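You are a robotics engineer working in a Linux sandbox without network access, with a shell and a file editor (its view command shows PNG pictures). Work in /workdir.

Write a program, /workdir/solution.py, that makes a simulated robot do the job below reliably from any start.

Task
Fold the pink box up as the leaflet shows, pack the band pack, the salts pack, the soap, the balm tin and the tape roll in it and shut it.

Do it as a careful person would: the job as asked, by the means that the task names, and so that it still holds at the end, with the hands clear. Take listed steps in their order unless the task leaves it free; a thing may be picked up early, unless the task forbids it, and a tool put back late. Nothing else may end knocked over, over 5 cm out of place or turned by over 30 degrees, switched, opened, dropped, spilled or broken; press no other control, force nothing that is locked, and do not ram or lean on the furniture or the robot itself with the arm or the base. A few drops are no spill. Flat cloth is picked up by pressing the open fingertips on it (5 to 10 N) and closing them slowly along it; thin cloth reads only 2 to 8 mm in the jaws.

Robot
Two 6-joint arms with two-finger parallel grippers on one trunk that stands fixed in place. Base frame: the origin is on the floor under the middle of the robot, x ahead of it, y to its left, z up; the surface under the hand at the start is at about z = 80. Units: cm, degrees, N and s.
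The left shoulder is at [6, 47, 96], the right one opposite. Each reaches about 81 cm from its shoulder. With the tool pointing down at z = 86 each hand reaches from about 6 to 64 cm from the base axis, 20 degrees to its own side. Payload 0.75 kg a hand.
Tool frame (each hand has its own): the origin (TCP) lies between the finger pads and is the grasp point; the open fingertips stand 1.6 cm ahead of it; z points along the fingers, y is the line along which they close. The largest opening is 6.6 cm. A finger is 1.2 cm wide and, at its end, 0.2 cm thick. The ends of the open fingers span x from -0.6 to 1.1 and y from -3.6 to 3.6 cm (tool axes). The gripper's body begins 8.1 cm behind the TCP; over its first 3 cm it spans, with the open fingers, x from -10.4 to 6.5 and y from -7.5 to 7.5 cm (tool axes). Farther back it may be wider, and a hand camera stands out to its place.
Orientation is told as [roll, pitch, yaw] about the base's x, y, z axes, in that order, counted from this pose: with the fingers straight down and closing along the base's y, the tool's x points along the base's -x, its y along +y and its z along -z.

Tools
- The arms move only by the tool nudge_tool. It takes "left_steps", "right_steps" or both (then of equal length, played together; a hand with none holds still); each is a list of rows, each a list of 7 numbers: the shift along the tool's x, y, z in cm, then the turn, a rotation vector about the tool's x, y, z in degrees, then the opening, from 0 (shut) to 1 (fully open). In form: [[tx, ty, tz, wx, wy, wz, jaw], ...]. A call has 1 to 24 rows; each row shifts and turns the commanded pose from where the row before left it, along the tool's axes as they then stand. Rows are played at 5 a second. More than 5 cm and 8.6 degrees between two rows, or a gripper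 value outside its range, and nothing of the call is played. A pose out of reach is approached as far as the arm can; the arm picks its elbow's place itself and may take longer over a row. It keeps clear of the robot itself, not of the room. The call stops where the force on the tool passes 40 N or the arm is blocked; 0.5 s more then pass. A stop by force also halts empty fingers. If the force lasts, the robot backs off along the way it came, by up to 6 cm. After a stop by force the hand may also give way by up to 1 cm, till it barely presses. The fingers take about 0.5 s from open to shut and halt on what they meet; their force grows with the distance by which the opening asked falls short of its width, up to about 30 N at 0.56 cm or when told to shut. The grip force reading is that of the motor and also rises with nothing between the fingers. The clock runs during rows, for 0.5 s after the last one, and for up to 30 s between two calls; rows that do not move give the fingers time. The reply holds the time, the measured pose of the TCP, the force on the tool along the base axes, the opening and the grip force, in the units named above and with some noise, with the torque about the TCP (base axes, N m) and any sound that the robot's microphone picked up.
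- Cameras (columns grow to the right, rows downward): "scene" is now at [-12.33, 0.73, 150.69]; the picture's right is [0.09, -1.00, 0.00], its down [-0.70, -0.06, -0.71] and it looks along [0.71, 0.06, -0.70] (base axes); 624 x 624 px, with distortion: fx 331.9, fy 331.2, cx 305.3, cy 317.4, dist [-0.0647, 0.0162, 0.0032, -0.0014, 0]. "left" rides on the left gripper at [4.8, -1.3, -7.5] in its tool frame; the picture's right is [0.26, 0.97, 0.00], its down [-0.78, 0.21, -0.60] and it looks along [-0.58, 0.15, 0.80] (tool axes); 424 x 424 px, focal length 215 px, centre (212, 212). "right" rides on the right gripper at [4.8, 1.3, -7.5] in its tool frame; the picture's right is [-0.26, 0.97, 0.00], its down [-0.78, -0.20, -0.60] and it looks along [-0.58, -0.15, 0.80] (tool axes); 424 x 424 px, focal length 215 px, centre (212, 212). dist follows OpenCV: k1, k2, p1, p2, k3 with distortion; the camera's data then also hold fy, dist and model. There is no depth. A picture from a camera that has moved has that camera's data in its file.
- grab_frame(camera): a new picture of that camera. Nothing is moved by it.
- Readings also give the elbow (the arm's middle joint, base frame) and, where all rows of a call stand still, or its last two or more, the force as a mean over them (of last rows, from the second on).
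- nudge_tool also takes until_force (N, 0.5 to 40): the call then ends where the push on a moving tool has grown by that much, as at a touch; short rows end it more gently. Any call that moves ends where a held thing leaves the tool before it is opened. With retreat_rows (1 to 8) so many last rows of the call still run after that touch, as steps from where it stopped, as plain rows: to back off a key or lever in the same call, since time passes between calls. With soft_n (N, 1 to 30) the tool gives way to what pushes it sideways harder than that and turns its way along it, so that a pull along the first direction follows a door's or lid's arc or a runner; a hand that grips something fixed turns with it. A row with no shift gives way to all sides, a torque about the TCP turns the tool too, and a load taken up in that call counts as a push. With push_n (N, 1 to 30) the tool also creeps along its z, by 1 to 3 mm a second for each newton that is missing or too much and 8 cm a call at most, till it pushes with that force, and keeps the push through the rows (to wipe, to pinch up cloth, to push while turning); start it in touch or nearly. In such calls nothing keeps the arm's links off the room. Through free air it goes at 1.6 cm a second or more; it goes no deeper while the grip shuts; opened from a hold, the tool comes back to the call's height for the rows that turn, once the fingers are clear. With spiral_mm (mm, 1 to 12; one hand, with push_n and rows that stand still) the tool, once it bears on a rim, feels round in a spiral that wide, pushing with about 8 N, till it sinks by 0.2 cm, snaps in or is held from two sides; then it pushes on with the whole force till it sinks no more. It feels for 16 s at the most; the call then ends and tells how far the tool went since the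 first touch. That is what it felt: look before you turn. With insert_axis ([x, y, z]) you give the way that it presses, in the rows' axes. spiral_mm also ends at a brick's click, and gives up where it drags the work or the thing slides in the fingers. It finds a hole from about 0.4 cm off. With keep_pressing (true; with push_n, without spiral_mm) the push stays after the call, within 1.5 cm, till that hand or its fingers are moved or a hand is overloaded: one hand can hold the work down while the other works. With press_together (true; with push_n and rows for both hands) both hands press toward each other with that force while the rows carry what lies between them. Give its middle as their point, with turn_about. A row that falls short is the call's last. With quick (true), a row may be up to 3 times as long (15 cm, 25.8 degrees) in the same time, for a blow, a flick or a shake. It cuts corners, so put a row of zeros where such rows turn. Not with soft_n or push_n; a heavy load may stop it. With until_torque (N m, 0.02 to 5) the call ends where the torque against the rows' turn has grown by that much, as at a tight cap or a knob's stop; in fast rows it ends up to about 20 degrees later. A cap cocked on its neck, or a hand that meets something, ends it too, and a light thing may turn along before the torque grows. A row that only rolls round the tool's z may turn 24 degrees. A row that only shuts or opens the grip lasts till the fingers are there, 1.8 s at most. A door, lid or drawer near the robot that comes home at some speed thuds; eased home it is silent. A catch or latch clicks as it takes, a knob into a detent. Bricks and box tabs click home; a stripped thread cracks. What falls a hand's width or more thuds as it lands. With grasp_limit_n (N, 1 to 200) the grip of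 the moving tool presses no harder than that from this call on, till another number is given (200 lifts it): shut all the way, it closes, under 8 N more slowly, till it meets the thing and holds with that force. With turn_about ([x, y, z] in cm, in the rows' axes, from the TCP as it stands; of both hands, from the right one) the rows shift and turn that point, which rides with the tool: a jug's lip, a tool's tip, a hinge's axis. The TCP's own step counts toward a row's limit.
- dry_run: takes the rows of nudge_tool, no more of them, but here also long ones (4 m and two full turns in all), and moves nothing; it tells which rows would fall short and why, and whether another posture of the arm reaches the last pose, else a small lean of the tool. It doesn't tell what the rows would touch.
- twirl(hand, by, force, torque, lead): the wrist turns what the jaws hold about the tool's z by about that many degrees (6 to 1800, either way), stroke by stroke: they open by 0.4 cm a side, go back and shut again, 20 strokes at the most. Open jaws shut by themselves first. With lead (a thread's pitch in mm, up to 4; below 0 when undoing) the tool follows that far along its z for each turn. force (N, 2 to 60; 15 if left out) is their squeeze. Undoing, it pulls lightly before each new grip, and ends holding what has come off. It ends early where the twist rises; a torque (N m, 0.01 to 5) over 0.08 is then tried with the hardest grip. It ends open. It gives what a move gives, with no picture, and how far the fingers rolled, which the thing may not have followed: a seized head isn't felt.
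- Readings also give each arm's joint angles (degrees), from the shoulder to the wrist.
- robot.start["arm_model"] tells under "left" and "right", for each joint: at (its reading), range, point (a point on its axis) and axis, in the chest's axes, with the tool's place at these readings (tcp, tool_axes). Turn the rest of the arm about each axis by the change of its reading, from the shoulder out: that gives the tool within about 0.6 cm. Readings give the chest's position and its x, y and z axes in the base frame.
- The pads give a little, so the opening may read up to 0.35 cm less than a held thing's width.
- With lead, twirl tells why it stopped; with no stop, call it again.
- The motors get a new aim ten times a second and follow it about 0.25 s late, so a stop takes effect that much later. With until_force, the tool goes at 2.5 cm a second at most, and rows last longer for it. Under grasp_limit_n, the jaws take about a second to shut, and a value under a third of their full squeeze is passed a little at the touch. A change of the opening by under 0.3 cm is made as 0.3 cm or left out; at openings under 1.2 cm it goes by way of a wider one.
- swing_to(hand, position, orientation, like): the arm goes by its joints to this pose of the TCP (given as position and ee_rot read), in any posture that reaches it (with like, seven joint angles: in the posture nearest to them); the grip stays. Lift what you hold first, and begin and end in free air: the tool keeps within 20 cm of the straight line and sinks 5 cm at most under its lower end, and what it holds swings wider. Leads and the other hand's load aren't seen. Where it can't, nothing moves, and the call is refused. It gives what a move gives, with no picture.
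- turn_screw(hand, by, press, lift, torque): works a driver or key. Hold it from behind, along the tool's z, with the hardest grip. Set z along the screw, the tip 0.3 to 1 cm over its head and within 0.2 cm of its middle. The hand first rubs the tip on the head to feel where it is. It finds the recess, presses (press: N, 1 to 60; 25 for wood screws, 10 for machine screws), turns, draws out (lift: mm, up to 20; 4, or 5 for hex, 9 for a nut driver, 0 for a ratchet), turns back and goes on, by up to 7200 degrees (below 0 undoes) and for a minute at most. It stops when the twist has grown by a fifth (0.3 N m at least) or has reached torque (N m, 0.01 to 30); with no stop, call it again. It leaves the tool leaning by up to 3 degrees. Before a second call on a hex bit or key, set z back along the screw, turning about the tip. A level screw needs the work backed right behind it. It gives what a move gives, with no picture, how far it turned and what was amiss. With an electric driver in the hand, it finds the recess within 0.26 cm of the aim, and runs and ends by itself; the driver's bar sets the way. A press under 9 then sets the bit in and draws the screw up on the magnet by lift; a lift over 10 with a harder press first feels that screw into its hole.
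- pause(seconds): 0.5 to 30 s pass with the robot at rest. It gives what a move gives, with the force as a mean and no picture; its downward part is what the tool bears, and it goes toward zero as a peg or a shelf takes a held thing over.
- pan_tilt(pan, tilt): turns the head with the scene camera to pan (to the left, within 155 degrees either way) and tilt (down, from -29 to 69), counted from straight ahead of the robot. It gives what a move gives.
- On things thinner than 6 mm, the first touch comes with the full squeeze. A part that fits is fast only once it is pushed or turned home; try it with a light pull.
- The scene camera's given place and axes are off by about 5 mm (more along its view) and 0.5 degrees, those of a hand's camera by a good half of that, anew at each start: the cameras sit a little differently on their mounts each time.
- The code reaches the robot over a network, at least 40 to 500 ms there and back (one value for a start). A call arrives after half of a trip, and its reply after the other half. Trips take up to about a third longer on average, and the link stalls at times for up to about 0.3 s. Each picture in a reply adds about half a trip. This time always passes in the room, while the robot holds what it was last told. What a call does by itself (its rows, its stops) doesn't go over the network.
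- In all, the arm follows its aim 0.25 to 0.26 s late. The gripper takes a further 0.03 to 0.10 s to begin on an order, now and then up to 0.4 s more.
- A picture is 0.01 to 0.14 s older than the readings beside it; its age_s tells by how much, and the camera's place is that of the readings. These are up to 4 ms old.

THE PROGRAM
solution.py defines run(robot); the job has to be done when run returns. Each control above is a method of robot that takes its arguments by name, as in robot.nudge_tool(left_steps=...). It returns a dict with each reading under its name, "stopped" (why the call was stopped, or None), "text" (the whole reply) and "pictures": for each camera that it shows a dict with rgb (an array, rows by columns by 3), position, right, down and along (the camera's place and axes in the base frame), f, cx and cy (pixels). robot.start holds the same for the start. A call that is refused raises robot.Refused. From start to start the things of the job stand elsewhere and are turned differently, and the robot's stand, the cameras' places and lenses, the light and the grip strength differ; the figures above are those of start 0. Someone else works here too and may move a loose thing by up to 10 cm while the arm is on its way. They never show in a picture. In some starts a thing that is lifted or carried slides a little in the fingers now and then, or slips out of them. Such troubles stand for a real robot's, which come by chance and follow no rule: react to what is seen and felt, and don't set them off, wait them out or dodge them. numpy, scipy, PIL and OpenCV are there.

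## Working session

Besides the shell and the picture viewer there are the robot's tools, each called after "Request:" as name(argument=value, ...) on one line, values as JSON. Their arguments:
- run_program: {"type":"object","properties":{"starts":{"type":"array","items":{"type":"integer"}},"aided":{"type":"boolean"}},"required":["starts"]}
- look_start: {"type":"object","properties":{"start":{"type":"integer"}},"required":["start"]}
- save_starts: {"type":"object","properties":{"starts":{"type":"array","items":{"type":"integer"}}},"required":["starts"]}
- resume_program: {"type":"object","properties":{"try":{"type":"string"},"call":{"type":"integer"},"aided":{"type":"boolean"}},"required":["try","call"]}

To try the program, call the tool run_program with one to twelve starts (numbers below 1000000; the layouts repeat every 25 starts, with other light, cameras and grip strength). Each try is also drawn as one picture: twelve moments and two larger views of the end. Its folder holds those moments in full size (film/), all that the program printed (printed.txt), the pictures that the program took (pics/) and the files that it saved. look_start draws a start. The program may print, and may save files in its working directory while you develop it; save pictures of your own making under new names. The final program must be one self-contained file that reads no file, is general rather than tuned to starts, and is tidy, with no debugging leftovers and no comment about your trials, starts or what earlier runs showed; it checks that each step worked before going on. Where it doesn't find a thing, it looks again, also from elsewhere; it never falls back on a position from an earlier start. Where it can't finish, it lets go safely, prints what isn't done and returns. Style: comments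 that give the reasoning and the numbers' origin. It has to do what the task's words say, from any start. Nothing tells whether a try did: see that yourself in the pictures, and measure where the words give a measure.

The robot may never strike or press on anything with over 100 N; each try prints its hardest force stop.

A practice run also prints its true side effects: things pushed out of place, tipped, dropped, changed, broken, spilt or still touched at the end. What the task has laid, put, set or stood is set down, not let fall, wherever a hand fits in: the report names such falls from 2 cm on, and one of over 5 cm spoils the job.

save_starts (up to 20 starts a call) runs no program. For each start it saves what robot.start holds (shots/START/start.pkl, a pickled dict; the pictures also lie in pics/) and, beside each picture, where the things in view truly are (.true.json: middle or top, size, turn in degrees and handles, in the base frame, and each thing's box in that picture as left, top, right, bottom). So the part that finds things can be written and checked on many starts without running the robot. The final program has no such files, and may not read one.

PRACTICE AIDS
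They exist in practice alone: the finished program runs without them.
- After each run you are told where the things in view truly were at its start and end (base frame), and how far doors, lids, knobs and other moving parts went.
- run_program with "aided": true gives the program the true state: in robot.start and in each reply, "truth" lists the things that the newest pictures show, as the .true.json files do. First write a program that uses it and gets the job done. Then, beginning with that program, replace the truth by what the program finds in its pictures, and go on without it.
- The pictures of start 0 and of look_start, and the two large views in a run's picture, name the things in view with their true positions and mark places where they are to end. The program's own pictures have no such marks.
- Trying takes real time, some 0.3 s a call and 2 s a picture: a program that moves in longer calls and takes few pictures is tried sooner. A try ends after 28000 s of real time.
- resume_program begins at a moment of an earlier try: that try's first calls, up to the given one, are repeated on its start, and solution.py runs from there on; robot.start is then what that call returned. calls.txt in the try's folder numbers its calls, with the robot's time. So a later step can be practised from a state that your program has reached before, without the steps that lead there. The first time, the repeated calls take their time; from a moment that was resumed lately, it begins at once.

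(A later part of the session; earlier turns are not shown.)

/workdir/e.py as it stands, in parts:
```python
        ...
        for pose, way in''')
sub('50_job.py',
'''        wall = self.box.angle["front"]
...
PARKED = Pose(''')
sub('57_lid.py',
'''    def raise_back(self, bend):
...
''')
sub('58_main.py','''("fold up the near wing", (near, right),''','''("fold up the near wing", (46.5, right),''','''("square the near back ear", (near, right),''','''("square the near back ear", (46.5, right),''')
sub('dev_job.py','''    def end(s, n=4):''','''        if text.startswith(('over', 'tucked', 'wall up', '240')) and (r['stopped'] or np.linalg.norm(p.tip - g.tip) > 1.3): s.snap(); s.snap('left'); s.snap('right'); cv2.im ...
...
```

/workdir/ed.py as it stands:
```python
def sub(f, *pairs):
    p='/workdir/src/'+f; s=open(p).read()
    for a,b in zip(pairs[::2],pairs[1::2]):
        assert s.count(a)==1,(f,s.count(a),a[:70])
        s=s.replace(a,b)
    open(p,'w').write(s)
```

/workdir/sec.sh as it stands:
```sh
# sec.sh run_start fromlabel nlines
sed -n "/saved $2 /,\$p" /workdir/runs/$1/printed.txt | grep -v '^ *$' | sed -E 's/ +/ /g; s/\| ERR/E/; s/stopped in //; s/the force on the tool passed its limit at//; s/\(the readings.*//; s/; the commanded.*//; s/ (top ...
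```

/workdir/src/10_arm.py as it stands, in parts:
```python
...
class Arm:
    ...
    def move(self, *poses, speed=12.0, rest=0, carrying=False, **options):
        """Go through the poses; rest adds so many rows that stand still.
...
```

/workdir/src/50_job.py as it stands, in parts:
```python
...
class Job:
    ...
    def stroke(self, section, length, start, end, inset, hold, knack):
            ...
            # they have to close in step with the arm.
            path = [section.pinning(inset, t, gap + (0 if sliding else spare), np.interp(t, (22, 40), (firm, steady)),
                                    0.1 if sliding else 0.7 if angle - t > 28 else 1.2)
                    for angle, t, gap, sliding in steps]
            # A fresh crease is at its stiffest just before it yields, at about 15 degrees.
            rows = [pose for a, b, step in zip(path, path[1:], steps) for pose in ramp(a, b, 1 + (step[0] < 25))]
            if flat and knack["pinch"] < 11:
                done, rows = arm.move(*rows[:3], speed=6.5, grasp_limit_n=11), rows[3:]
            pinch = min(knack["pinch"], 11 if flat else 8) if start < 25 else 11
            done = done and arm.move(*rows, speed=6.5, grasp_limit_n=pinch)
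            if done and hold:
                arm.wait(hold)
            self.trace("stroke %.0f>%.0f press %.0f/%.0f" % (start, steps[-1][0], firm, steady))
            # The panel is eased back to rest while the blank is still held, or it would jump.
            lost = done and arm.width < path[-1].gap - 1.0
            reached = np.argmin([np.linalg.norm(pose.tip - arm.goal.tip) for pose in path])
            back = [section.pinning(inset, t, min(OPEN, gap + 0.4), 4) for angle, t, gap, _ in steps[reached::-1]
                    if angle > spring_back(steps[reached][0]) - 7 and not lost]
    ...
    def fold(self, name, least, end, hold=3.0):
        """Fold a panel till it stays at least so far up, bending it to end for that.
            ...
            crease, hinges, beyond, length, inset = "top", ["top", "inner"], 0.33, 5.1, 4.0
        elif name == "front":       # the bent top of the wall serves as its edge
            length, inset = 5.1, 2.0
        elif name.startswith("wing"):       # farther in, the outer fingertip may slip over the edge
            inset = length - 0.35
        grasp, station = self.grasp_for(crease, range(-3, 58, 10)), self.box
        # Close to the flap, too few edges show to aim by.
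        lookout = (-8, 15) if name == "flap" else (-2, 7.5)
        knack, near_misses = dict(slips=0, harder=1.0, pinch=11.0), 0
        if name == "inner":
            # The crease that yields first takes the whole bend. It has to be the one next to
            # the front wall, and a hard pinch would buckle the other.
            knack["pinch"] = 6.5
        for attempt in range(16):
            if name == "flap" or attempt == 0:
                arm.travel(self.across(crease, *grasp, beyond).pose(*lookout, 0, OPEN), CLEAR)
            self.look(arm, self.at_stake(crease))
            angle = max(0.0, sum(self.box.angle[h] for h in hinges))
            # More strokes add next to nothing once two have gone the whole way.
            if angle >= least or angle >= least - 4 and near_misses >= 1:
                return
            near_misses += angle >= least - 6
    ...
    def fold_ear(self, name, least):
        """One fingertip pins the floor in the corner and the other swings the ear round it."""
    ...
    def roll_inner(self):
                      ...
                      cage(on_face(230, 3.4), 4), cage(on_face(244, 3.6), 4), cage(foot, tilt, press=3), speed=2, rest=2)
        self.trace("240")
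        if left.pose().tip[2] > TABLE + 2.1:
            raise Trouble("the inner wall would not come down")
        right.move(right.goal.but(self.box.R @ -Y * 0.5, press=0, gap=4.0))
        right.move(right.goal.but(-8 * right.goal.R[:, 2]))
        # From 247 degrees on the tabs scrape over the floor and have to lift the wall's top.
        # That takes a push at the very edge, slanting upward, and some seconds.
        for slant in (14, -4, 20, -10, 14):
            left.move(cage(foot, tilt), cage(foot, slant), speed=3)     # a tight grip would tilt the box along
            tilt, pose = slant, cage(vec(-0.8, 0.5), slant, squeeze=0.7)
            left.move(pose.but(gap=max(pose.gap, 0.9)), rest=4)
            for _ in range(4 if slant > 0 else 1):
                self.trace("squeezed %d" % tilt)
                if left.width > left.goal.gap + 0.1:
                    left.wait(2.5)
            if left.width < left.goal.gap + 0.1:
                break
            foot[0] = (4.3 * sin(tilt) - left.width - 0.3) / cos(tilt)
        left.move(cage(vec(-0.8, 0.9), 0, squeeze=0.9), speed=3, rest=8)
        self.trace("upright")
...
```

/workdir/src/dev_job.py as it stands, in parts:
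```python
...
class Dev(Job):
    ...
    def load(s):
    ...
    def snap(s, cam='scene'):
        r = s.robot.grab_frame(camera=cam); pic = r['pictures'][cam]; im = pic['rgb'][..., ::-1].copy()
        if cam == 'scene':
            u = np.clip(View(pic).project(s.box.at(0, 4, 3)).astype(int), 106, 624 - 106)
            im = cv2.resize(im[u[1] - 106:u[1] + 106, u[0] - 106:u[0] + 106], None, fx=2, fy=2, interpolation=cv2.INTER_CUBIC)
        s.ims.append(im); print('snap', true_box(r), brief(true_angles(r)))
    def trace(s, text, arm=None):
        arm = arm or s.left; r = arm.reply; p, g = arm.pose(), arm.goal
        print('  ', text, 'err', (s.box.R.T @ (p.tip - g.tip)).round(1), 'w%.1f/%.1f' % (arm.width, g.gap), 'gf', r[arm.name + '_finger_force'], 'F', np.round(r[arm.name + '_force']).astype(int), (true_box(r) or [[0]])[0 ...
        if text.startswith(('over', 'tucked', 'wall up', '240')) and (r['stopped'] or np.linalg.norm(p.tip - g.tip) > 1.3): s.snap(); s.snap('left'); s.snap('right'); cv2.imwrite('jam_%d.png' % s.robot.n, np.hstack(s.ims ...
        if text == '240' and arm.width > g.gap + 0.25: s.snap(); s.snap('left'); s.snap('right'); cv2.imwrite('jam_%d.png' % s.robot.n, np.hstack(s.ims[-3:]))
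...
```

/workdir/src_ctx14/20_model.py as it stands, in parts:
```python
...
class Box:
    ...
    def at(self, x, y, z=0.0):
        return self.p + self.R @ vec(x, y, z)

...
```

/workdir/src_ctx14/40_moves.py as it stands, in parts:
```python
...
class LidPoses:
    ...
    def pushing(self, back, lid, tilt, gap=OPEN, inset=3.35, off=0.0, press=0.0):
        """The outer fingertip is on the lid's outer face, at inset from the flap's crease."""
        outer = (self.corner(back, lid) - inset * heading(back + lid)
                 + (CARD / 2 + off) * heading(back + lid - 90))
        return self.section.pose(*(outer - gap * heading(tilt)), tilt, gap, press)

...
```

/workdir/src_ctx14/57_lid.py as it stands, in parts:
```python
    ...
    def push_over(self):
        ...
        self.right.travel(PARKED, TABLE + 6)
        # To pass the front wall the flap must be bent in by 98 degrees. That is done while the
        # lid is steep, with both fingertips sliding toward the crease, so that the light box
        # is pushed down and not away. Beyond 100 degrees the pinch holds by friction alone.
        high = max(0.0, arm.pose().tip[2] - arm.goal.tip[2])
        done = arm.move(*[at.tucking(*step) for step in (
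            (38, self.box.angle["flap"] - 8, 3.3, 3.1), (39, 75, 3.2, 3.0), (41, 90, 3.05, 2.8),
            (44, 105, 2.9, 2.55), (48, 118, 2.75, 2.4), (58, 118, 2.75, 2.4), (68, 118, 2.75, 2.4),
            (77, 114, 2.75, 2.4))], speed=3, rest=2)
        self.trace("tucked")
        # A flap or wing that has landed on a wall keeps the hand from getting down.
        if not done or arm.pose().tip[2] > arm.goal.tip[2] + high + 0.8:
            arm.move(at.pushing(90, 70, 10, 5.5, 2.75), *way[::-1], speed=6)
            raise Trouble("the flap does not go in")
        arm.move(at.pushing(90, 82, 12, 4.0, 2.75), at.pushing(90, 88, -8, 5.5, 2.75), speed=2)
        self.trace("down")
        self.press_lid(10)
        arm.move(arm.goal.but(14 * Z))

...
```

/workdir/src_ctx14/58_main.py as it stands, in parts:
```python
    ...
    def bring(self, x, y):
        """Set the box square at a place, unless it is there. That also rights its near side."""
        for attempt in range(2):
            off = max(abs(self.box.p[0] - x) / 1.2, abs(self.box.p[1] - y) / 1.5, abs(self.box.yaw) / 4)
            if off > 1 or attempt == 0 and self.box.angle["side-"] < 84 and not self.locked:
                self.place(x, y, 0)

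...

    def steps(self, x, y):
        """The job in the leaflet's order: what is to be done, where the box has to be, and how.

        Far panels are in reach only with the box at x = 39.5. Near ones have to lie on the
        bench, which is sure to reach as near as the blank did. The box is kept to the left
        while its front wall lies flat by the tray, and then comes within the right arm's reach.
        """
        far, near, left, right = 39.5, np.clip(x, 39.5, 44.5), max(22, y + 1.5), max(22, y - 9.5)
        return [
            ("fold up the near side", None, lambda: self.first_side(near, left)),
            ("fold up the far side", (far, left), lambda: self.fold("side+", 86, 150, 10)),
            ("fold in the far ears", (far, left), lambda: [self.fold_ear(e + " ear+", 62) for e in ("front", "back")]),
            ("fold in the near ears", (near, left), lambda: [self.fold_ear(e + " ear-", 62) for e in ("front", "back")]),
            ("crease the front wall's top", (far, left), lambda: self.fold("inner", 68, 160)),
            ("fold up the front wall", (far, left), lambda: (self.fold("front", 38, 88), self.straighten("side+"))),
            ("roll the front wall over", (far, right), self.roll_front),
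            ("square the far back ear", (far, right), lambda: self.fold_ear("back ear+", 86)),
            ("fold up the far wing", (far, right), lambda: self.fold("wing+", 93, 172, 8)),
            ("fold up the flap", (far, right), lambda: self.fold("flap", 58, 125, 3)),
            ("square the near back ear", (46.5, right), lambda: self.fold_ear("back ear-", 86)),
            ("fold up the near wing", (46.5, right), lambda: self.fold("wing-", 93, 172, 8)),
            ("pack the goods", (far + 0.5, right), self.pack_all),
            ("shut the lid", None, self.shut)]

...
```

```bash
cd /workdir && grep -v '^ *$' runs/088_start214/printed.txt | sed -E 's/ +/ /g; s/\| ERR/E/; s/stopped in //; s/the force on the tool passed its limit at//; s/\(the readings.*//; s/; the commanded.*//' | cut -c1-170 | head -110
```

```text
 sync r
 sync l
look 9 l s277/298 h277/297 box [48.6 23. ] -31.0 ([ 0.3 -0.1]) E 
look 12 l s307/330 h78/90 box [48.5 23.1] -31.1 ([ 0.2 -0. ]) E 
 dragged err [0.4 0. 0. ] w6.6/6.6 gf 0.1 F [14 -7 7] [45.2, 24.4] 
look 17 l s305/325 h85/99 box [45.4 24.4] -32.0 ([0.4 0. ]) E 
look 20 l s313/351 h88/99 box [45.1 24.5] -31.5 ([0.1 0.1]) side-=10 E side-=10
 pinch tilt -2.7 slid 0.23 spare -0.32 dz 0.02 err [0. 0. 0.] w5.7/6.6 gf 10.0 F [ 1 0 20] [44.9, 24.5] side-=0
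 stroke 0>56 press 17/11 err [ 0.5 -0. -0.4] w4.1/5.1 gf 0.0 F [-9 6 12] [45.1, 24.4] side-=13
look 30 l s317/352 h84/103 box [45.3 24.4] -31.1 ([0.1 0.2]) side-=19 E 
 pinch tilt 1.0 slid 0.18 spare -0.50 dz 0.13 err [ 0. -0.2 -0. ] w5.6/6.6 gf 10.3 F [ 2 0 19] [45.1, 24.3] side-=13
 stroke 19>82 press 13/11 err [ 0.1 -0.1 0.1] w4.8/4.4 gf 6.8 F [-17 10 22] [45.6, 24.1] side-=67
look 40 l s305/350 h92/105 box [46. 24.] -31.2 ([0.1 0.1]) side-=32 E 
 pinch tilt 1.0 slid 0.37 spare -0.69 dz 0.16 err [-0. -0.2 -0. ] w5.4/6.6 gf 10.3 F [ 5 -1 20] [45.6, 24.0] 
 stroke 32>144 press 13/11 err [ 0.2 -0.1 -0.1] w0.8/0.9 gf 0.0 F [-8 5 18] [46.2, 23.8] side-=128
look 49 l s302/336 h73/96 box [46.6 23.7] -31.5 ([0.2 0. ]) side-=94 front ear-=-1 back ear-=0 E side-=21
== saved side- call 49 t 109.6
look 52 l s264/332 h72/114 box [46.2 24. ] -32.1 ([-0.2 0.3]) side-=97 E side-=24
look 59 l s283/300 h79/98 box [39.3 24.6] -0.2 ([0.5 0.2]) side-=73 E 
look 62 l s371/383 h74/86 box [39.3 24.6] -0.2 ([0.5 0.2]) side+=-0 E 
 pinch tilt -2.7 slid 0.57 spare -0.52 dz 0.05 err [-0. 0.2 -0. ] w5.5/6.6 gf 9.8 F [-2 4 21] [39.0, 24.4] 
 stroke 0>56 press 24/15 err [-0.6 0.3 -0.5] w3.7/4.9 gf 0.0 F [ 0 0 12] [38.7, 24.4] side+=4
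look 72 l s364/382 h65/78 box [39.2 24.5] 0.9 ([0.5 0.2]) side+=0 E 
 pinch tilt -3.3 slid 0.86 spare -0.61 dz 0.12 err [ 0.2 0.1 -0.1] w5.5/6.6 gf 9.9 F [13 -3 25] [38.8, 24.3] side+=4
 stroke 0>56 press 25/15 err [-0.4 0.2 -0.2] w4.5/4.8 gf 9.1 F [11 -6 12] [37.9, 24.4] side+=47
look 82 l s369/379 h58/70 box [38.5 24.6] 2.0 ([0.5 0.3]) side+=16 E 
 pinch tilt 1.0 slid 0.05 spare -0.24 dz -0.02 err [-0.4 0.1 -0. ] w5.8/6.6 gf 9.8 F [ 1 -1 28] [38.0, 24.3] side+=21
 stroke 16>79 press 17/15 err [-0.2 0.1 -0.1] w4.4/4.7 gf 6.6 F [ 8 -1 16] [37.9, 24.3] side+=85
look 92 l s350/369 h59/63 box [37.3 24.5] 1.5 ([0.4 0.3]) side+=43 E 
 pinch tilt 1.0 slid 0.18 spare -1.25 dz -0.08 err [-1. -0. -0.1] w4.8/6.6 gf 7.6 F [-4 1 29] [37.0, 24.2] side+=59
 stroke 57>141 press 17/15 err [-0.1 0.1 0.1] w1.4/1.3 gf 5.5 F [ 5 0 15] [36.7, 24.2] side+=138 frontE+=-6 backE+=-6
look 101 l s318/346 h45/51 box [36.9 24.4] 1.0 ([0.5 0.3]) side+=83 front ear+=-0 back ear+=-3 E 
 stroke 83>150 press 17/15 err [-0.2 0.2 0. ] w2.4/2.5 gf 3.3 F [ 5 -2 14] [36.4, 24.1] side+=151 frontE+=-45 backE+=-44
look 109 l s331/349 h55/65 box [36.7 24.2] 0.6 ([0.5 0.3]) side+=92 front ear+=-21 back ear+=-21 E 
== saved side+ call 109 t 259.4
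look 112 l s244/264 h83/99 box [36.7 24.2] 0.4 ([0.5 0.3]) side-=73 E 
look 120 l s277/286 h78/98 box [39.9 24.4] -0.2 ([0.6 0.3]) side-=73 E 
look 124 l s365/372 h80/100 box [39.9 24.5] 0.0 ([0.6 0.4]) front ear+=-20 side+=88 E 
 ear err [ 0.3 0.2 -0. ] w1.1/0.4 gf 14.6 F [ 3 -2 12] [40.9, 25.2] frontE+=145 side+=61 backE+=-8
look 133 l s351/371 h104/121 box [42. 25.6] -8.3 ([0.5 0.2]) front ear+=80 side+=71 E backE+=-6
look 136 l s357/373 h51/57 box [42. 25.6] -8.3 ([0.5 0.2]) back ear+=-16 side+=72 E 
 ear err [-0. -0.5 -0. ] w1.8/0.4 gf 6.7 F [-8 2 14] [42.4, 24.7] backE+=134 side+=57
look 145 l s332/355 h63/66 box [44.3 24.3] -6.9 ([0.4 0.3]) back ear+=76 side+=71 E 
== saved ears+ call 145 t 338.9
look 148 l s252/286 h76/85 box [44.3 24.3] -6.8 ([0.4 0.3]) side-=74 E 
look 156 l s269/298 h78/89 box [44.9 24.3] -0.8 ([0.5 0.3]) side-=73 E 
look 159 l s266/290 h96/113 box [44.9 24.3] -0.9 ([0.5 0.3]) front ear-=0 side-=73 E 
 ear err [-0.3 0.3 -0.2] w1.4/0.4 gf 6.8 F [1 0 7] [43.8, 24.3] frontE-=137 side-=67
look 168 l s268/292 h95/109 box [43.8 24.7] -1.5 ([0.5 0.2]) front ear-=74 side-=68 E 
look 171 l s264/293 h113/116 box [43.8 24.7] -1.9 ([0.5 0.2]) back ear-=-0 side-=67 E 
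 ear err [-0.1 -0.1 -0. ] w1.6/0.4 gf 8.2 F [ 8 -2 10] [42.3, 23.5] backE-=126
look 180 l s285/313 h107/111 box [42.7 23.5] -3.6 ([0.5 0.3]) back ear-=72 side-=68 E 
== saved ears- call 180 t 412.1
look 184 l s254/293 h63/75 box [42.7 23.4] -3.6 ([0.5 0.2]) side-=69 E 
look 192 l s247/277 h63/81 box [40. 24.2] -0.4 ([0.7 0.2]) side-=73 E 
look 195 l s298/324 h95/116 box [40. 24.3] -0.5 ([0.7 0.3]) top=-0 E 
 pinch tilt -2.7 slid 0.25 spare -0.01 dz -0.19 err [-0. 0.1 -0. ] w6.0/6.6 gf 9.0 F [ 9 -10 29] [39.3, 23.8] 
 stroke 0>49 press 23/14 err [-0.2 0.7 -0.4] w4.3/5.6 gf 0.2 F [ 3 -4 9] [39.4, 23.9] top=5
look 206 l s283/318 h86/108 box [40. 24.2] -1.3 ([0.6 0.3]) top=5 E 
 pinch tilt -3.3 slid 0.98 spare -0.68 dz -0.10 err [ 0. -0.4 -0.1] w5.4/6.6 gf 9.8 F [ 1 -4 20] [39.4, 23.7] 
 stroke 0>49 press 24/14 err [-0.2 0.2 -0.1] w5.1/4.9 gf 5.2 F [ 6 -8 12] [39.4, 24.1] inner=14 top=32
look 217 l s291/322 h82/102 box [40.1 24.5] -1.5 ([0.7 0.3]) top=10 E 
 pinch tilt -3.3 slid 1.10 spare -0.83 dz -0.01 err [ 0.1 -0.3 -0.1] w5.2/6.6 gf 10.2 F [ 10 -13 23] [39.4, 24.0] 
 stroke 0>49 press 24/14 err [-0.2 0.2 -0.1] w5.0/4.7 gf 4.1 F [ 6 -7 16] [39.4, 24.4] inner=13 top=38
look 228 l s279/317 h82/100 box [40.3 24.6] -2.4 ([0.7 0.3]) top=14 E 
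 pinch tilt 1.0 slid -0.00 spare -0.06 dz -0.21 err [-0.2 0.5 -0. ] w6.0/6.6 gf 9.4 F [ 7 -8 31] [39.6, 24.3] 
 stroke 14>70 press 16/14 err [-0.2 0.1 0.1] w5.3/5.2 gf 5.1 F [ 4 -10 19] [39.6, 24.4] inner=13 top=57
look 238 l s286/318 h80/102 box [40.6 25.5] -2.3 ([0.7 0.3]) top=25 E 
 pinch tilt 1.0 slid 0.02 spare -0.13 dz -0.20 err [-0.1 0.6 -0. ] w6.0/6.6 gf 9.6 F [-1 1 26] [39.9, 25.2] 
 stroke 25>88 press 16/14 err [-0.4 0.4 -0.3] w3.8/4.6 gf 0.1 F [ 2 -3 18] [39.8, 25.3] inner=11 top=90
 STOP 244 row 1 (left hand): the held thing left the tool
 sync l
look 250 l s255/286 h74/99 box [40.6 26.7] -2.5 ([0.7 0.3]) top=50 E 
 stroke 50>148 press 16/14 err [-0.2 0.4 -0. ] w1.1/1.3 gf 0.6 F [ 2 -3 19] [39.9, 26.5] inner=7 top=148 frontE+=91 frontE-=91
look 258 l s290/308 h73/96 box [40.9 26.8] -2.2 ([0.7 0.2]) top=86 E 
== saved inner call 258 t 584.1
look 261 l s227/264 h61/67 box [40.9 26.8] -2.3 ([0.7 0.2]) side-=71 E 
look 268 l s205/256 h54/73 box [39.6 24.5] -0.2 ([0.7 0.3]) side-=74 E 
look 271 l s281/306 h87/105 box [39.6 24.5] -0.1 ([0.7 0.3]) front=-2 side+=75 side-=73 E 
 pinch tilt -2.7 slid 0.38 spare -0.06 dz -0.19 err [-0.2 0.1 0. ] w6.0/6.6 gf 10.1 F [ 4 -5 28] [38.9, 24.0] top=89
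 stroke 0>49 press 23/14 err [-0.3 0.1 -0.1] w5.3/5.5 gf 5.6 F [ 3 -7 19] [38.9, 24.2] front=48 top=90
look 280 l s298/320 h80/99 box [39.9 25.3] -0.9 ([0.8 0.3]) front=20 side+=77 side-=72 E 
 pinch tilt 1.0 slid 0.01 spare 0.05 dz -0.20 err [-0.2 0.5 -0. ] w6.1/6.6 gf 9.3 F [ 4 -4 31] [39.1, 25.0] side+=75
 stroke 20>83 press 16/14 err [-0.3 0.2 -0.1] w4.7/4.9 gf 4.9 F [ 2 -5 20] [39.1, 25.1] front=87 top=71 frontE+=108 frontE-=112 side-=74
look 290 l s260/273 h39/46 box [40.1 26.9] -1.1 ([0.8 0.4]) front=38 side+=79 side-=72 E top=8
 pinch tilt 1.0 slid 0.06 spare -1.16 dz -0.05 err [-0.2 1.1 -0. ] w4.9/6.6 gf 8.4 F [ 0 5 36] [39.3, 26.5] front=56 top=78
 stroke 51>88 press 16/14 err [-0.4 0.2 -0. ] w4.6/4.8 gf 0.0 F [ 1 -4 20] [39.3, 26.6] front=94 top=66 frontE-=122 side-=76
look 299 l s248/269 h38/49 box [40.4 27.7] -0.9 ([0.9 0.4]) front=44 side+=82 side-=72 E top=16 front=-9
look 302 l s263/294 h107/124 box [40.5 27.7] -0.3 ([0.8 0.3]) side+=83 E front=-8 top=10
 straight err [-0.3 0. -0. ] w2.8/2.6 gf 0.6 F [ 7 -4 12] [39.2, 27.4] side+=88 front=52 top=75
look 307 l s263/295 h127/143 box [39.1 27.8] -1.2 ([0.7 0.3]) side+=91 E top=10 front=-7 frontE+=-8
== saved front call 307 t 690.9
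look 311 l s157/206 h60/83 box [39.2 27.8] -1.6 ([0.8 0.3]) side-=74 E front=-9 top=8 frontE+=-8
look 319 l s185/207 h62/80 box [39.7 22. ] -0.1 ([0.7 0.4]) side-=75 E front=-7 top=7
look 322 l s219/240 h90/103 box [39.7 21.9] -0.1 ([0.7 0.3]) front=49 side+=90 side-=72 E top=7
 sync r
look 330 r s200/214 h81/91 box [39.7 21.8] -0.4 ([0.7 0.2]) E top=7
look 333 r s202/219 h49/58 box [39.7 21.8] -0.3 ([0.7 0.2]) E top=7
 wall up 79 err [ 0.5 -0.4 -0.8] w3.8/3.7 gf 1.4 F [ -8 -18 3] [39.0, 21.5] frontE-=110 top=77 front=82
 wall up 91 err [ 0.5 -0.3 -0.8] w3.8/3.7 gf 2.6 F [ -9 -24 4] [39.1, 21.5] frontE-=120 side-=76 top=72 front=90
 half over err [ 0.4 -0.2 0.8] w3.0/2.8 gf 5.0 F [ 1 -4 19] [39.1, 21.6] frontE-=127 side-=84 front=91
 straddled err [-0. 0.1 0.5] w5.9/5.9 gf 1.5 F [ 5 -2 17] [39.1, 21.8] frontE-=130 top=91 front=91 side-=92
 STOP 352 row 12 (left hand):  40 N 
 240 err [0. 0. 0.] w2.9/3.1 gf 0.1 F [-3 3 4] [39.8, 21.2] frontE-=129 top=92 front=90 side-=92
snap ([39.8, 21.2, 80.1], -5.0, 0) frontE-=129 top=92 side+=90 front=90 side-=92 backE+=74 backE-=70
snap ([39.8, 21.2, 80.1], -5.0, 0) top=92 side+=90 front=90 side-=92 backE+=74 backE-=70
snap ([39.8, 21.2, 80.1], -5.0, 0) top=92 side+=90 front=90 side-=92 backE+=74 backE-=70
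Trying to roll the front wall over: the inner wall would not come down.
 sync r
 sync l
```

```bash
cd /workdir && sh sec.sh 088_start117 ears- 75; for r in runs/08[5-8]_start*; do echo -n "$r "; sed -n '/saved ears+ /,/saved ears- /p' $r/printed.txt | grep -m1 'front ear-=' | sed -E 's/.*\]\) //' ; done 2>/dev/null | grep ear | cut -c1-80
```

```text
look 212 l s271/295 h72/80 box [42. 22.4] 1.2 ([0.1 0.7]) side-=73 E 
look 219 l s254/266 h87/99 box [39.6 23.3] -0.7 ([0.2 0.7]) side-=89 E 
look 222 l s291/311 h92/117 box [39.6 23.3] -0.4 ([0.2 0.7]) E 
 pinch tilt -2.7 slid 0.63 spare -0.43 dz -0.01 err [-0.1 -0.2 -0. ] w5.6/6.6 gf 9.7 F [-6 3 22] [39.3, 22.3] 
 stroke 0>49 press 23/14 err [-0.1 0.5 -0.4] w4.0/5.1 gf 0.1 F [-1 -1 14] [39.4, 22.3] 
look 233 l s286/314 h87/110 box [39.7 23. ] -0.8 ([0.2 0.7]) E 
 pinch tilt -3.3 slid 1.13 spare -0.91 dz 0.11 err [ 0.1 -0.3 -0.1] w5.2/6.6 gf 10.3 F [-2 -2 18] [39.5, 22.3] 
 stroke 0>49 press 24/14 err [-0.1 0.1 -0.1] w5.0/4.7 gf 5.9 F [ 6 -10 16] [39.6, 22.6] inner=22 top=20
look 244 l s280/316 h81/99 box [39.7 23.3] -1.6 ([0.1 0.7]) E 
 pinch tilt -3.3 slid 1.13 spare -0.85 dz 0.12 err [ 0. -0.2 -0.1] w5.2/6.6 gf 10.0 F [ 6 -8 22] [39.6, 22.5]
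 stroke 0>49 press 24/14 err [-0.1 0.1 -0.1] w4.9/4.7 gf 5.0 F [ 6 -9 17] [39.6, 22.8] inner=25 top=26
look 255 l s278/315 h82/101 box [39.8 23.6] -1.8 ([0.2 0.7]) top=14 E
 pinch tilt 1.0 slid -0.01 spare -0.04 dz -0.07 err [-0.1 0.5 -0. ] w6.0/6.6 gf 9.7 F [ 1 -3 27] [39.6, 22.9]
 stroke 14>70 press 16/14 err [-0. -0.2 0. ] w5.1/5.2 gf 4.8 F [ 4 -10 18] [39.7, 23.1] inner=37 top=34
look 265 l s291/314 h78/99 box [39.8 24.8] -1.9 ([0.1 0.7]) top=25 E inner=-14 top=12
 pinch tilt 1.0 slid 0.00 spare -0.06 dz -0.06 err [-0.1 0.7 -0. ] w6.0/6.6 gf 10.1 F [-4 7 26] [39.7, 24.1] inner=14 top=13
 stroke 25>88 press 16/14 err [ 0. 0.3 -0.3] w3.8/4.7 gf 0.1 F [ 3 -4 19] [39.7, 24.1] inner=71 top=35
look 274 l s268/284 h80/110 box [39.8 25. ] -1.9 ([0.1 0.6]) top=50 E inner=-38 top=33
 stroke 50>148 press 16/14 err [0.1 0.1 0.1] w1.3/1.3 gf 5.3 F [-1 -2 21] [39.7, 24.4] inner=130 top=34 frontE+=82 frontE-=82
look 282 l s271/293 h70/93 box [39.9 25.2] -1.8 ([0.2 0.7]) E inner=-74 top=67
== saved inner call 282 t 620.2
look 285 l s197/229 h69/93 box [39.9 25.1] -2.0 ([0.2 0.6]) side-=87 E inner=-74 top=68
look 292 l s212/244 h73/94 box [39.6 23.4] -0.4 ([0.2 0.6]) side-=87 E inner=-74 top=68
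look 295 l s281/302 h76/106 box [39.6 23.5] -0.1 ([0.2 0.7]) front=-0 side+=75 side-=91 E inner=-74 top=68
 pinch tilt -2.7 slid 0.24 spare 0.18 dz 0.05 err [-0.1 -0. 0. ] w6.2/6.6 gf 10.3 F [ 0 -2 22] [39.4, 22.9] top=17 inner=74
 stroke 0>49 press 23/14 err [-0.2 0.1 -0.1] w5.3/5.7 gf 8.8 F [ 3 -7 10] [39.4, 23.6] front=38 inner=77 top=24 frontE-=82 side-=86 backE+=77
look 304 l s301/319 h67/103 box [39.7 24.5] -0.8 ([0.2 0.7]) front=15 side+=78 side-=85 E inner=-75 top=68
 pinch tilt 1.0 slid 0.02 spare -0.04 dz 0.00 err [-0.2 0.2 0. ] w6.0/6.6 gf 9.6 F [ 2 -4 28] [39.5, 24.0] top=17 inner=75 backE+=77
 stroke 15>71 press 16/14 err [-0. -0.3 0.1] w5.2/5.2 gf 4.3 F [ 3 -9 18] [39.5, 24.0] front=68 top=18 inner=75 frontE+=83 frontE-=86 backE+=77
look 314 l s286/312 h59/91 box [39.8 25.4] -1.0 ([0.2 0.7]) front=29 side+=74 side-=83 E inner=-75 top=68
 pinch tilt 1.0 slid 0.01 spare -1.19 dz -0.03 err [-0. 1. -0.1] w4.9/6.6 gf 8.4 F [ 2 2 34] [39.6, 24.7] front=48 top=17 inner=75 side+=76 backE+=77
 stroke 45>88 press 16/14 err [ 0. 0.1 -0. ] w4.3/4.5 gf 1.6 F [ 2 -5 19] [39.6, 24.8] front=91 top=18 inner=72 frontE+=94 frontE-=97 side+=79 backE+=
look 324 l s263/273 h40/45 box [39.9 26.1] -0.7 ([0.3 0.8]) front=46 side+=80 side-=82 E inner=-72 top=68
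look 327 l s276/296 h116/129 box [39.9 26.1] -0.7 ([0.3 0.8]) side+=79 E inner=-72 top=68
 straight err [-0.1 -0. 0. ] w3.2/2.6 gf 2.9 F [ 6 -3 12] [39.4, 25.3] side+=86 front=50 inner=72 top=17
look 332 l s283/297 h138/156 box [38.7 26. ] -1.6 ([0.2 0.7]) side+=91 E inner=-72 top=67 frontE+=-10
== saved front call 332 t 727.5
look 336 l s175/190 h59/74 box [38.8 26. ] -1.6 ([0.3 0.7]) side-=82 E inner=-72 top=67 frontE+=-10
look 344 l s183/197 h55/75 box [39.5 22.1] 0.4 ([0.2 0.7]) side-=91 E frontE-=-7 inner=-72 top=67
look 347 l s218/235 h91/116 box [39.6 22.1] 0.4 ([0.3 0.7]) front=45 side+=93 side-=90 E frontE-=-7 inner=-72 top=67
look 352 r s189/198 h71/102 box [39.6 22.1] 0.3 ([0.3 0.8]) E inner=-72 top=67 frontE-=-7
look 355 r s195/208 h45/66 box [39.6 22. ] 0.3 ([0.2 0.7]) E frontE-=-6 inner=-72 top=68
 wall up 95 err [ 0.5 -0.9 -1.3] w3.8/3.7 gf 6.1 F [-12 -31 7] [39.6, 21.7] frontE-=90 top=18 front=90
snap ([39.6, 21.8, 80.1], 0.0, 0) frontE-=90 backE-=77 side-=91 top=18 front=90 backE+=77 side+=92
snap ([39.6, 21.8, 80.1], 0.0, 0) backE-=77 side-=91 top=18 front=90 backE+=77 side+=92
snap ([39.6, 21.8, 80.1], 0.0, 0) backE-=77 side-=91 top=18 front=90 backE+=77 side+=92
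 STOP 365 row 4 (right hand): the held thing left the tool
 STOP 368 row 4 (right hand): the held thing left the tool
 half over err [ 0.4 -0.4 0.3] w2.8/2.8 gf 4.0 F [ 2 -7 9] [39.8, 22.5] top=22 front=90 inner=110 side+=91
 straddled err [-0.3 -0. -0.5] w5.9/5.9 gf 0.0 F [ 3 -2 5] [39.7, 22.9] top=25 inner=113 front=85 side+=91
 240 err [-0.1 0.1 -0. ] w3.1/3.1 gf 1.8 F [ 0 0 12] [39.8, 22.3] side+=91 front=88 inner=124 top=25
 squeezed 14 err [0.4 0.6 0.3] w3.5/2.0 gf 33.0 F [-11 10 10] [39.9, 21.0] side+=91 front=91 inner=129 top=11
 squeezed 14 err [0.4 0.5 0.3] w3.5/2.0 gf 32.4 F [-7 6 9] [39.9, 21.0] side+=91 front=91 inner=129 top=11
 squeezed 14 err [0.4 0.5 0.3] w3.5/2.0 gf 32.7 F [-6 6 9] [39.9, 20.9] side+=91 front=91 inner=129 top=11
 squeezed 14 err [0.4 0.5 0.3] w3.5/2.0 gf 32.2 F [-6 6 9] [39.9, 20.9] side+=91 front=91 inner=130 top=11
 squeezed -4 err [0.2 0.2 0.6] w4.2/0.9 gf 32.0 F [-14 14 12] [39.7, 21.7] side+=91 front=78 inner=111 top=14
 STOP 390 row 5 (left hand): the held thing left the tool
 squeezed 20 err [0.3 0.2 0.2] w1.6/2.4 gf 27.3 F [12 0 15] [39.9, 22.1] front=89 side+=79 top=12 inner=41
 squeezed 20 err [0.3 0.2 0.2] w1.6/2.4 gf 27.3 F [12 0 15] [39.9, 22.1] front=89 side+=79 top=12 inner=41
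 squeezed 20 err [0.3 0.2 0.2] w1.6/2.4 gf 27.3 F [12 0 15] [39.9, 22.1] front=89 side+=79 top=12 inner=41
 squeezed 20 err [0.3 0.2 0.2] w1.6/2.4 gf 27.3 F [12 0 15] [39.9, 22.1] front=89 side+=79 top=12 inner=41
 upright err [ 0.2 -0.2 0.8] w0.7/1.0 gf 24.5 F [-9 8 7] [39.8, 21.9] front=84 side+=75 inner=25
 sync r
 sync l
look 407 l s249/289 h164/236 box [39.7 24.4] 1.7 ([0.2 0.7]) front=93 E inner=38 top=74 front=42 side+=15
 top pressed err [-0.2 0.5 -1.4] w6.6/6.6 gf 0.1 F [ 2 -2 3] [39.5, 23.7] inner=56 front=52 top=11 frontE-=87 side+=75
 tab err [0.1 0.2 0.1] w0.0/1.0 gf 23.5 F [-3 4 12] [35.8, 25.6] front=0 inner=154 top=26 frontE-=83 side+=78
look 418 l s251/311 h148/205 box [36.2 25.1] -7.6 ([0.3 0.8]) front=77 E frontE+=10 front=60 top=71 side+=12 frontE-=9
Trying to roll the front wall over: the front wall did not lock.
BADLOOK 427 l s128/201 h32/49 box [36.5 25.1] -7.2 ([0.6 0.8]) side-=82 E side-=-8 frontE-=10 inner=-73 front=60 top=71 frontE+=10
look 430 l s140/191 h31/53 box [36.5 25.1] -7.3 ([0.6 0.8]) side-=82 E side-=-7 frontE-=9 inner=-73 front=60 top=71 frontE+=10
look 438 l s157/202 h33/49 box [40.1 22. ] 0.6 ([0.5 0.8]) side-=82 E side-=-8 frontE-=10 inner=-73 front=60 top=71 frontE+=10
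look 441 l s216/274 h78/93 box [39.8 22. ] 0.2 ([0.2 0.8]) front=87 side+=78 side-=89 E frontE-=9 front=70 inner=-73 top=71 frontE+=10
look 449 r s177/217 h64/102 box [40. 22.] 0.3 ([0.4 0.8]) E frontE-=9 inner=-72 top=71 front=69
runs/085_start102 runs/086_start102 runs/087_start102 runs/088_start111 front ea
runs/088_start117 front ear-=-24 side-=89 | ERR 
runs/088_start119 front ear-=-18 side-=88 | ERR 
runs/088_start202 front ear-=-15 side-=87 | ERR 
runs/088_start207 front ear-=-23 side-=89 | ERR 
runs/088_start210 front ear-=-17 side-=88 | ERR 
runs/088_start212 front ear-=-19 side-=88 | ERR 
runs/088_start214 front ear-=0 side-=73 | ERR 
runs/088_start215 front ear-=-16 side-=87 | ERR 
runs/088_start216 front ear-=-24 side-=89 | ERR 
runs/088_start220 front ear-=-24 side-=90 | ERR 
runs/088_start222 front ear-=-25 side-=89 | ERR 
```

```bash
cd /workdir; for r in runs/088_start*; do echo -n "${r#runs/088_} "; sed -n '/saved wing+ /,/saved flap /p' $r/printed.txt | grep -E 'stroke|^look' | sed -E 's/^look.*\]\) (flap=[-0-9]+) \| ERR.*( flap=[-0-9]+).*/L\1(\2)/; s/^look.*\]\) (flap=[-0-9]+).*/L\1/; s/^look.*//; s/.*stroke ([0-9>]+).* flap=([0-9]+).*/\1:\2/; s/.*stroke ([0-9>]+).*/\1:-/; s/flap=//g' | tr '\n' ' '; echo; done
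```

```text
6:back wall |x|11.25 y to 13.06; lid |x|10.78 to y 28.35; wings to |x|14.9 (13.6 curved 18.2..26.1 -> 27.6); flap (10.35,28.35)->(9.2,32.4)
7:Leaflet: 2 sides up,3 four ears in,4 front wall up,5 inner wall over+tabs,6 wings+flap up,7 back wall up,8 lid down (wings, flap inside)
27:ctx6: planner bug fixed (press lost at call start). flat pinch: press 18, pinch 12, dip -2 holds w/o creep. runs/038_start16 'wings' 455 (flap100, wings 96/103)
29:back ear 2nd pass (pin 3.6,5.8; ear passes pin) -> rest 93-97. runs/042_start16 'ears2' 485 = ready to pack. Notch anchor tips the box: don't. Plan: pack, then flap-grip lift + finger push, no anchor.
33:plain arc (l=10) + right stop breaks BACK crease w/o tipping (run 051 'raised' 657: rest b24 l10; flap unbent to 84 as tilt lagged 15).
start111 L-1 0>63:50 L20 20>125:126 L66 
start117 
start119 L0 0>63:59 L26 26>125:128 L74 
start202   L-0 0>63:- L0 0>63:- L-0 0>63:- L0 0>63:2 L1 0>56:52 L20 20>125:130 L62 
start207 L-0 0>63:- L1 0>63:48 L15 15>92:112 L59 
start210 L0 0>63:- L1 0>63:3 L3 0>63:54 L22 22>125:126 L73 
start212   L0 L0 0>63:- L0 0>63:- L1 0>63:58 L22 22>125:126 L71 
start214 
start215 L1 0>63:62 L25 25>125:131 L76 
start216 L0 0>63:61 L24 24>125:132 L73 
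start220 L1 0>63:- L1 0>63:54 L10( -13) 0>63:58 L12( -16) 0>63:102 L50 50>125:126 L74 
start222 L-0 0>63:- L-0 0>63:- L2 0>63:61 L28 28>125:129 L75 
```

```bash
cd /workdir && sh sec.sh 088_start207 packed 22; echo; sh sec.sh 088_start216 packed 24; grep 'saved packed\|saved front' runs/088_start{111,207,117,216}/printed.txt
```

```text
look 668 l s252/281 h68/81 box [40.6 23.7] 1.2 ([0.3 0.1]) flap=61 E backE-=16
look 671 r s251/281 h139/178 box [40.4 23.6] 0.9 ([0.1 0. ]) E
look 678 l s199/226 h71/82 box [40.5 23.9] 0.7 ([0.2 0.1]) E backE-=16
 flap held err [ 0.3 -0.2 0.2] w2.1/0.0 gf 0.1 F [ 2 1 -4] [40.3, 23.8]
 back up err [ 0.1 -0.1 0.1] w0.2/0.0 gf 14.4 F [-8 10 -3] [40.5, 24.1] flap=54 lid=41 side-=89
look 692 l s201/228 h71/87 box [40.6 24.4] 1.1 ([0.2 0.2]) lid=15 back=19 E flap=7 backE-=11
 over 50 err [-0.5 0. 0.4] w6.6/6.6 gf 0.3 F [ 8 5 -5] [40.4, 24.2] flap=52 lid=26 side-=89
 over 72 err [-0.2 0.1 0.4] w6.6/6.6 gf 0.8 F [10 6 -2] [40.4, 24.0] flap=52 lid=37 side-=89
 over 92 err [-0.2 0.2 0.5] w6.6/6.6 gf 0.3 F [10 4 -1] [40.4, 24.0] flap=52 lid=41 side-=90
 over 112 err [0.2 0.4 0.6] w6.6/6.6 gf 0.3 F [ 0 2 -6] [40.4, 24.0] flap=52 lid=41 side-=90
 over 128 err [0.4 0.1 0.2] w6.6/6.6 gf 0.1 F [-8 4 0] [40.4, 24.0] flap=52 lid=42 side-=90
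 STOP 704 row 18 (left hand): the held thing left the tool
 tucked err [ 0.5 -0. 0.9] w3.2/3.1 gf 6.9 F [-12 14 10] [40.4, 25.4] flap=84 lid=77 side-=90 back=88
 down err [ 0.2 -0.1 0.9] w5.6/5.5 gf 0.4 F [ 9 -7 2] [40.4, 25.4] flap=47 lid=85 side-=90 back=90
 pressed err [ 0.2 -0.1 0.4] w5.5/5.5 gf 0.0 F [-1 1 15] [40.4, 25.3] flap=-2 lid=89 side-=90 back=90
Trying to shut the lid: the lid has sprung open again.
 sync r
 sync l
BADLOOK 725 l s222/272 h13/16 box [40.6 25.4] 1.8 ([0.2 0.1]) flap=110 lid=42 back=58 E flap=91 lid=-11 back=8 backE-=8 backE+=6
BADLOOK 728 l s206/260 h11/11 box [40.6 25.4] 1.7 ([0.2 0.1]) flap=22 lid=38 back=61 E lid=-15 back=11 backE-=9 backE+=7
BADLOOK 731 l s246/279 h11/31 box [40.6 25.4] 1.8 ([0.2 0.1]) flap=100 lid=52 back=51 E flap=81 backE-=8 backE+=6

look 669 l s250/279 h68/73 box [40.6 22. ] -0.2 ([0.7 0.2]) flap=75 E backE-=7
look 672 r s239/275 h131/164 box [39.9 21.9] -1.5 ([0. 0.1]) E
look 679 l s192/216 h68/73 box [40.5 22.1] -0.4 ([0.6 0.3]) E backE-=7
 flap held err [-0.3 -0.1 -0.1] w2.1/0.0 gf 0.1 F [ 5 1 -5] [39.9, 21.8] backE-=85
 back up err [ 0.2 -0.2 -0.2] w0.2/0.0 gf 13.9 F [-7 9 -1] [40.4, 21.9] lid=10 backE-=88
look 692 l s196/218 h44/84 box [40.7 22.1] 0.7 ([0.6 0.2]) lid=6 back=27 E lid=6
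 over 50 err [ 0.1 -0.3 0. ] w6.6/6.6 gf 0.1 F [ 8 4 -5] [40.1, 21.9] lid=2 backE-=88
 over 72 err [ 0. -0.1 0.1] w6.6/6.6 gf 0.1 F [ 7 4 -3] [40.1, 21.9] backE-=88
 over 92 err [-0. -0.2 0. ] w6.6/6.6 gf 0.0 F [ 1 3 -5] [40.1, 21.9]
 over 112 err [-0. 0.2 -0.6] w6.6/6.6 gf 0.1 F [-8 5 0] [40.1, 21.9] lid=19 back=91
 over 128 err [ 0. 0.1 -0.5] w6.6/6.6 gf 0.2 F [-7 6 0] [40.1, 21.9] lid=38 back=91
 STOP 704 row 18 (left hand): the held thing left the tool
 tucked err [0. 0.2 0. ] w3.1/3.1 gf 3.6 F [-7 10 2] [40.0, 21.8] flap=121 lid=77 back=91
 down err [0.3 0.3 0.5] w5.4/5.5 gf 0.1 F [ 7 -7 -1] [40.0, 22.0] flap=93 lid=87 back=90
 pressed err [ 0.2 0.3 -0.4] w5.3/5.5 gf 0.0 F [ 4 -3 9] [40.0, 22.0] flap=87 lid=93 back=90
 sync l
look 719 l s180/203 h47/66 box [40.7 22.7] 0.7 ([0.7 0.7]) lid=88 E
== saved shut call 719 t 1349.4
snap ([40.0, 22.0, 80.1], 1.0, 0) back=88 lid=94 backE-=91 backE+=91 wing-=101 side-=90 wing+=95 side+=90
DONE
runs/088_start111/printed.txt:== saved front call 324 t 660.6
runs/088_start111/printed.txt:== saved packed call 707 t 1353.3
runs/088_start207/printed.txt:== saved front call 345 t 685.0
runs/088_start207/printed.txt:== saved packed call 665 t 1259.3
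runs/088_start117/printed.txt:== saved front call 332 t 727.5
runs/088_start216/printed.txt:== saved front call 358 t 694.5
runs/088_start216/printed.txt:== saved packed call 666 t 1241.4
```

```bash
cd /workdir && cp -r src src_ctx15 && python3 - <<'E'
from ed import sub
sub('50_job.py',
"""        for slant in (14, -4, 20, -10, 14):
""","""        # The first push is upright all the same: short of that angle, the edge would stick on a slanted finger.
        for slant in (2, 14, -4, 20, -10, 14):
""",
"for _ in range(4 if slant > 0 else 1):","for _ in range(4 if slant > 10 else 1):",
'''pinch = min(knack["pinch"], 11 if flat else 8) if start < 25 else 11''',
'''pinch = min(knack["pinch"], 11 if flat else 8) if start < 25 else 11
            pinch = pinch if flat or start > 40 else min(pinch, knack["light"])''',
'''dict(slips=0, harder=1.0, pinch=11.0), 0''','''dict(slips=0, harder=1.0, pinch=11.0, light=11.0), 0''',
'''            knack["pinch"] = 6.5
''','''            knack.update(pinch=6.5, light=6.0)
''')
sub('58_main.py','self.fold("flap", 58, 125, 3)','self.fold("flap", 66, 125, 3)',
'''            ("fold in the near ears", (near, left), lambda: [self.fold_ear(e + " ear-", 62) for e in ("front", "back")]),
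''','''            ("fold in the near ears", (near, left), lambda: self.fold_ears("-")),
''',
'''lambda: [self.fold_ear(e + " ear+", 62) for e in ("front", "back")]),''','''lambda: self.fold_ears("+")),''',
'''    def steps(self, x, y):''','''    def fold_ears(self, end):
        """Ears on a side that leans in would be pushed aside by the front wall, so the side is checked first."""
        if self.box.angle["front ear" + end] < 25 and self.box.angle["side" + end] < 81:
            self.fold("side" + end, 84, 150, 10)
        for ear in ("front ear", "back ear"):
            self.fold_ear(ear + end, 62)

    def steps(self, x, y):''')
sub('57_lid.py',
'''            (77, 114, 2.75, 2.4))], speed=3, rest=2)''','''            (77, 114, 2.75, 2.4), (80.5, 110, 2.75, 2.4))], speed=3, rest=2)''',
'''        arm.move(at.pushing(90, 82, 12, 4.0, 2.75), at.pushing(90, 88, -8, 5.5, 2.75), speed=2)
        self.trace("down")
''','''        # The lid goes on down as the flap is let go, or the flap would lever itself out over the wall.
        arm.move(at.pushing(90, 84.5, 20, 3.5, 2.75, press=2), speed=1.5)
        self.trace("released")
        arm.move(at.pushing(90, 88, 0, 5.0, 2.75, press=2), at.pushing(90, 89, -8, 5.5, 2.75), speed=2)
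        self.trace("down")
''')
E
cat > src/x25.py <<'E'
STEPS = ['side-', 'side+', 'ears+', 'ears-', 'inner', 'front', 'roll', 'be+', 'wing+', 'flap', 'be-', 'wing-', 'packed', 'shut']
def script(J):
    first = STEPS.index(J.load()) + 1
    what, place, action = J.steps(*J.home)[first]
    try:
        if place: J.bring(*place)
        action()
    except Trouble as t: print('TROUBLE', t)
    J.snap(); J.snap('left')
E
sh mk.sh x25
```

```text
(no output)
```

Request:
resume_program(try="088_start117", call=332, aided=true)

```text
start 117: the program ran to its end; ended at 894 s after 86 calls; force stops 0; side effects: none; picture: runs/089_start117/film.png
truly, at the start (base frame, cm): pink box middle [43.5, 21.1, 80.1], turned 21.0 degrees; band pack middle [48.0, -9.2, 81.5], turned -89.0 degrees; pink box inside top [43.4, 21.3, 80.3], turned 21.0 degrees; salts pack middle [40.6, -8.7, 81.6], turned -96.0 degrees; soap middle [33.3, -8.5, 81.3], turned -90.0 degrees; balm tin middle [44.1, -18.8, 81.3], turned -92.0 degrees; tape roll middle [35.6, -18.5, 81.6], turned -92.0 degrees; dark goods tray middle [40.3, -13.5, 80.5], turned -92.0 degrees; pink box left side middle [30.8, 16.2, 80.1], turned to 0.0 degrees (shut 90.0, open 0.0); pink box left front ear middle [34.6, 6.2, 80.1], turned to -0.0 degrees (shut 90.0, open 0.0); pink box left back ear middle [27.0, 26.1, 80.1], turned to 0.0 degrees (shut 90.0, open 0.0); pink box front wall middle [47.3, 11.2, 80.1], turned to -0.0 degrees (shut 90.0, open 0.0); add key middle [58.1, -15.5, 85.9], slid to -0.0 (shut 0.0, open 0.2); pink box wall top middle [48.3, 8.6, 80.1], turned to -0.0 degrees (shut 90.0, open 0.0); start key middle [58.1, -19.5, 85.9], slid to -0.0 (shut 0.0, open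 0.2); pink box inner wall middle [49.3, 6.0, 80.1], turned to -0.0 degrees (shut 90.0, open 0.0)
truly, at the end (base frame, cm): pink box middle [39.2, 24.2, 80.2], turned 0.0 degrees; band pack middle [48.0, -9.2, 81.5], turned -89.0 degrees; pink box inside top [39.2, 24.3, 80.3], turned 0.0 degrees; salts pack middle [40.6, -8.7, 81.6], turned -96.0 degrees; soap middle [33.3, -8.5, 81.3], turned -90.0 degrees; balm tin middle [44.1, -18.8, 81.3], turned -92.0 degrees; tape roll middle [35.6, -18.5, 81.6], turned -92.0 degrees; pink box inner wall middle [39.3, 13.9, 86.7], turned to 58.3 degrees (shut 90.0, open 0.0); pink box wall top middle [39.3, 12.8, 84.3], turned to 11.3 degrees (shut 90.0, open 0.0); pink box front wall middle [39.3, 14.5, 82.1], turned to 51.9 degrees (shut 90.0, open 0.0); pink box left front ear middle [31.0, 16.2, 82.6], turned to 87.0 degrees (shut 90.0, open 0.0); pink box right side middle [51.0, 24.2, 82.5], turned to 74.7 degrees (shut 90.0, open 0.0); pink box left side middle [28.1, 24.1, 82.6], turned to 89.5 degrees (shut 90.0, open 0.0); pink box right back ear middle [48.4, 32.7, 83.2], turned to 76.3 degrees (shut 90.0, open 0.0); pink box left back ear middle [30.7, 32.6, 82.6], turned to 76.6 degrees (shut 90.0, open 0.0); pink box back wall middle [39.2, 34.8, 80.2], turned to -0.0 degrees (shut 90.0, open 0.0)
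truly, parts that move: pink box left side turns from 90 (shut) to 0 (open) degrees: 0 at the start, 0 to 151.7 on the way, 89.5 at the end; pink box left front ear turns from 90 (shut) to 0 (open) degrees: -0 at the start, -48.5 to 148.6 on the way, 87 at the end; pink box left back ear turns from 90 (shut) to 0 (open) degrees: 0 at the start, -48.4 to 137.9 on the way, 76.6 at the end; pink box front wall turns from 90 (shut) to 0 (open) degrees: -0 at the start, -0.1 to 91.2 on the way, 51.9 at the end; add key slides from 0 (shut) to 2 (open) mm: -0 at the start, -0 to -0 on the way, -0 at the end; pink box wall top turns from 90 (shut) to 0 (open) degrees: -0 at the start, -0 to 35.7 on the way, 11.3 at the end; start key slides from 0 (shut) to 2 (open) mm: -0 at the start, -0 to -0 on the way, -0 at the end; pink box inner wall turns from 90 (shut) to 0 (open) degrees: -0 at the start, -1.4 to 133.8 on the way, 58.3 at the end
```

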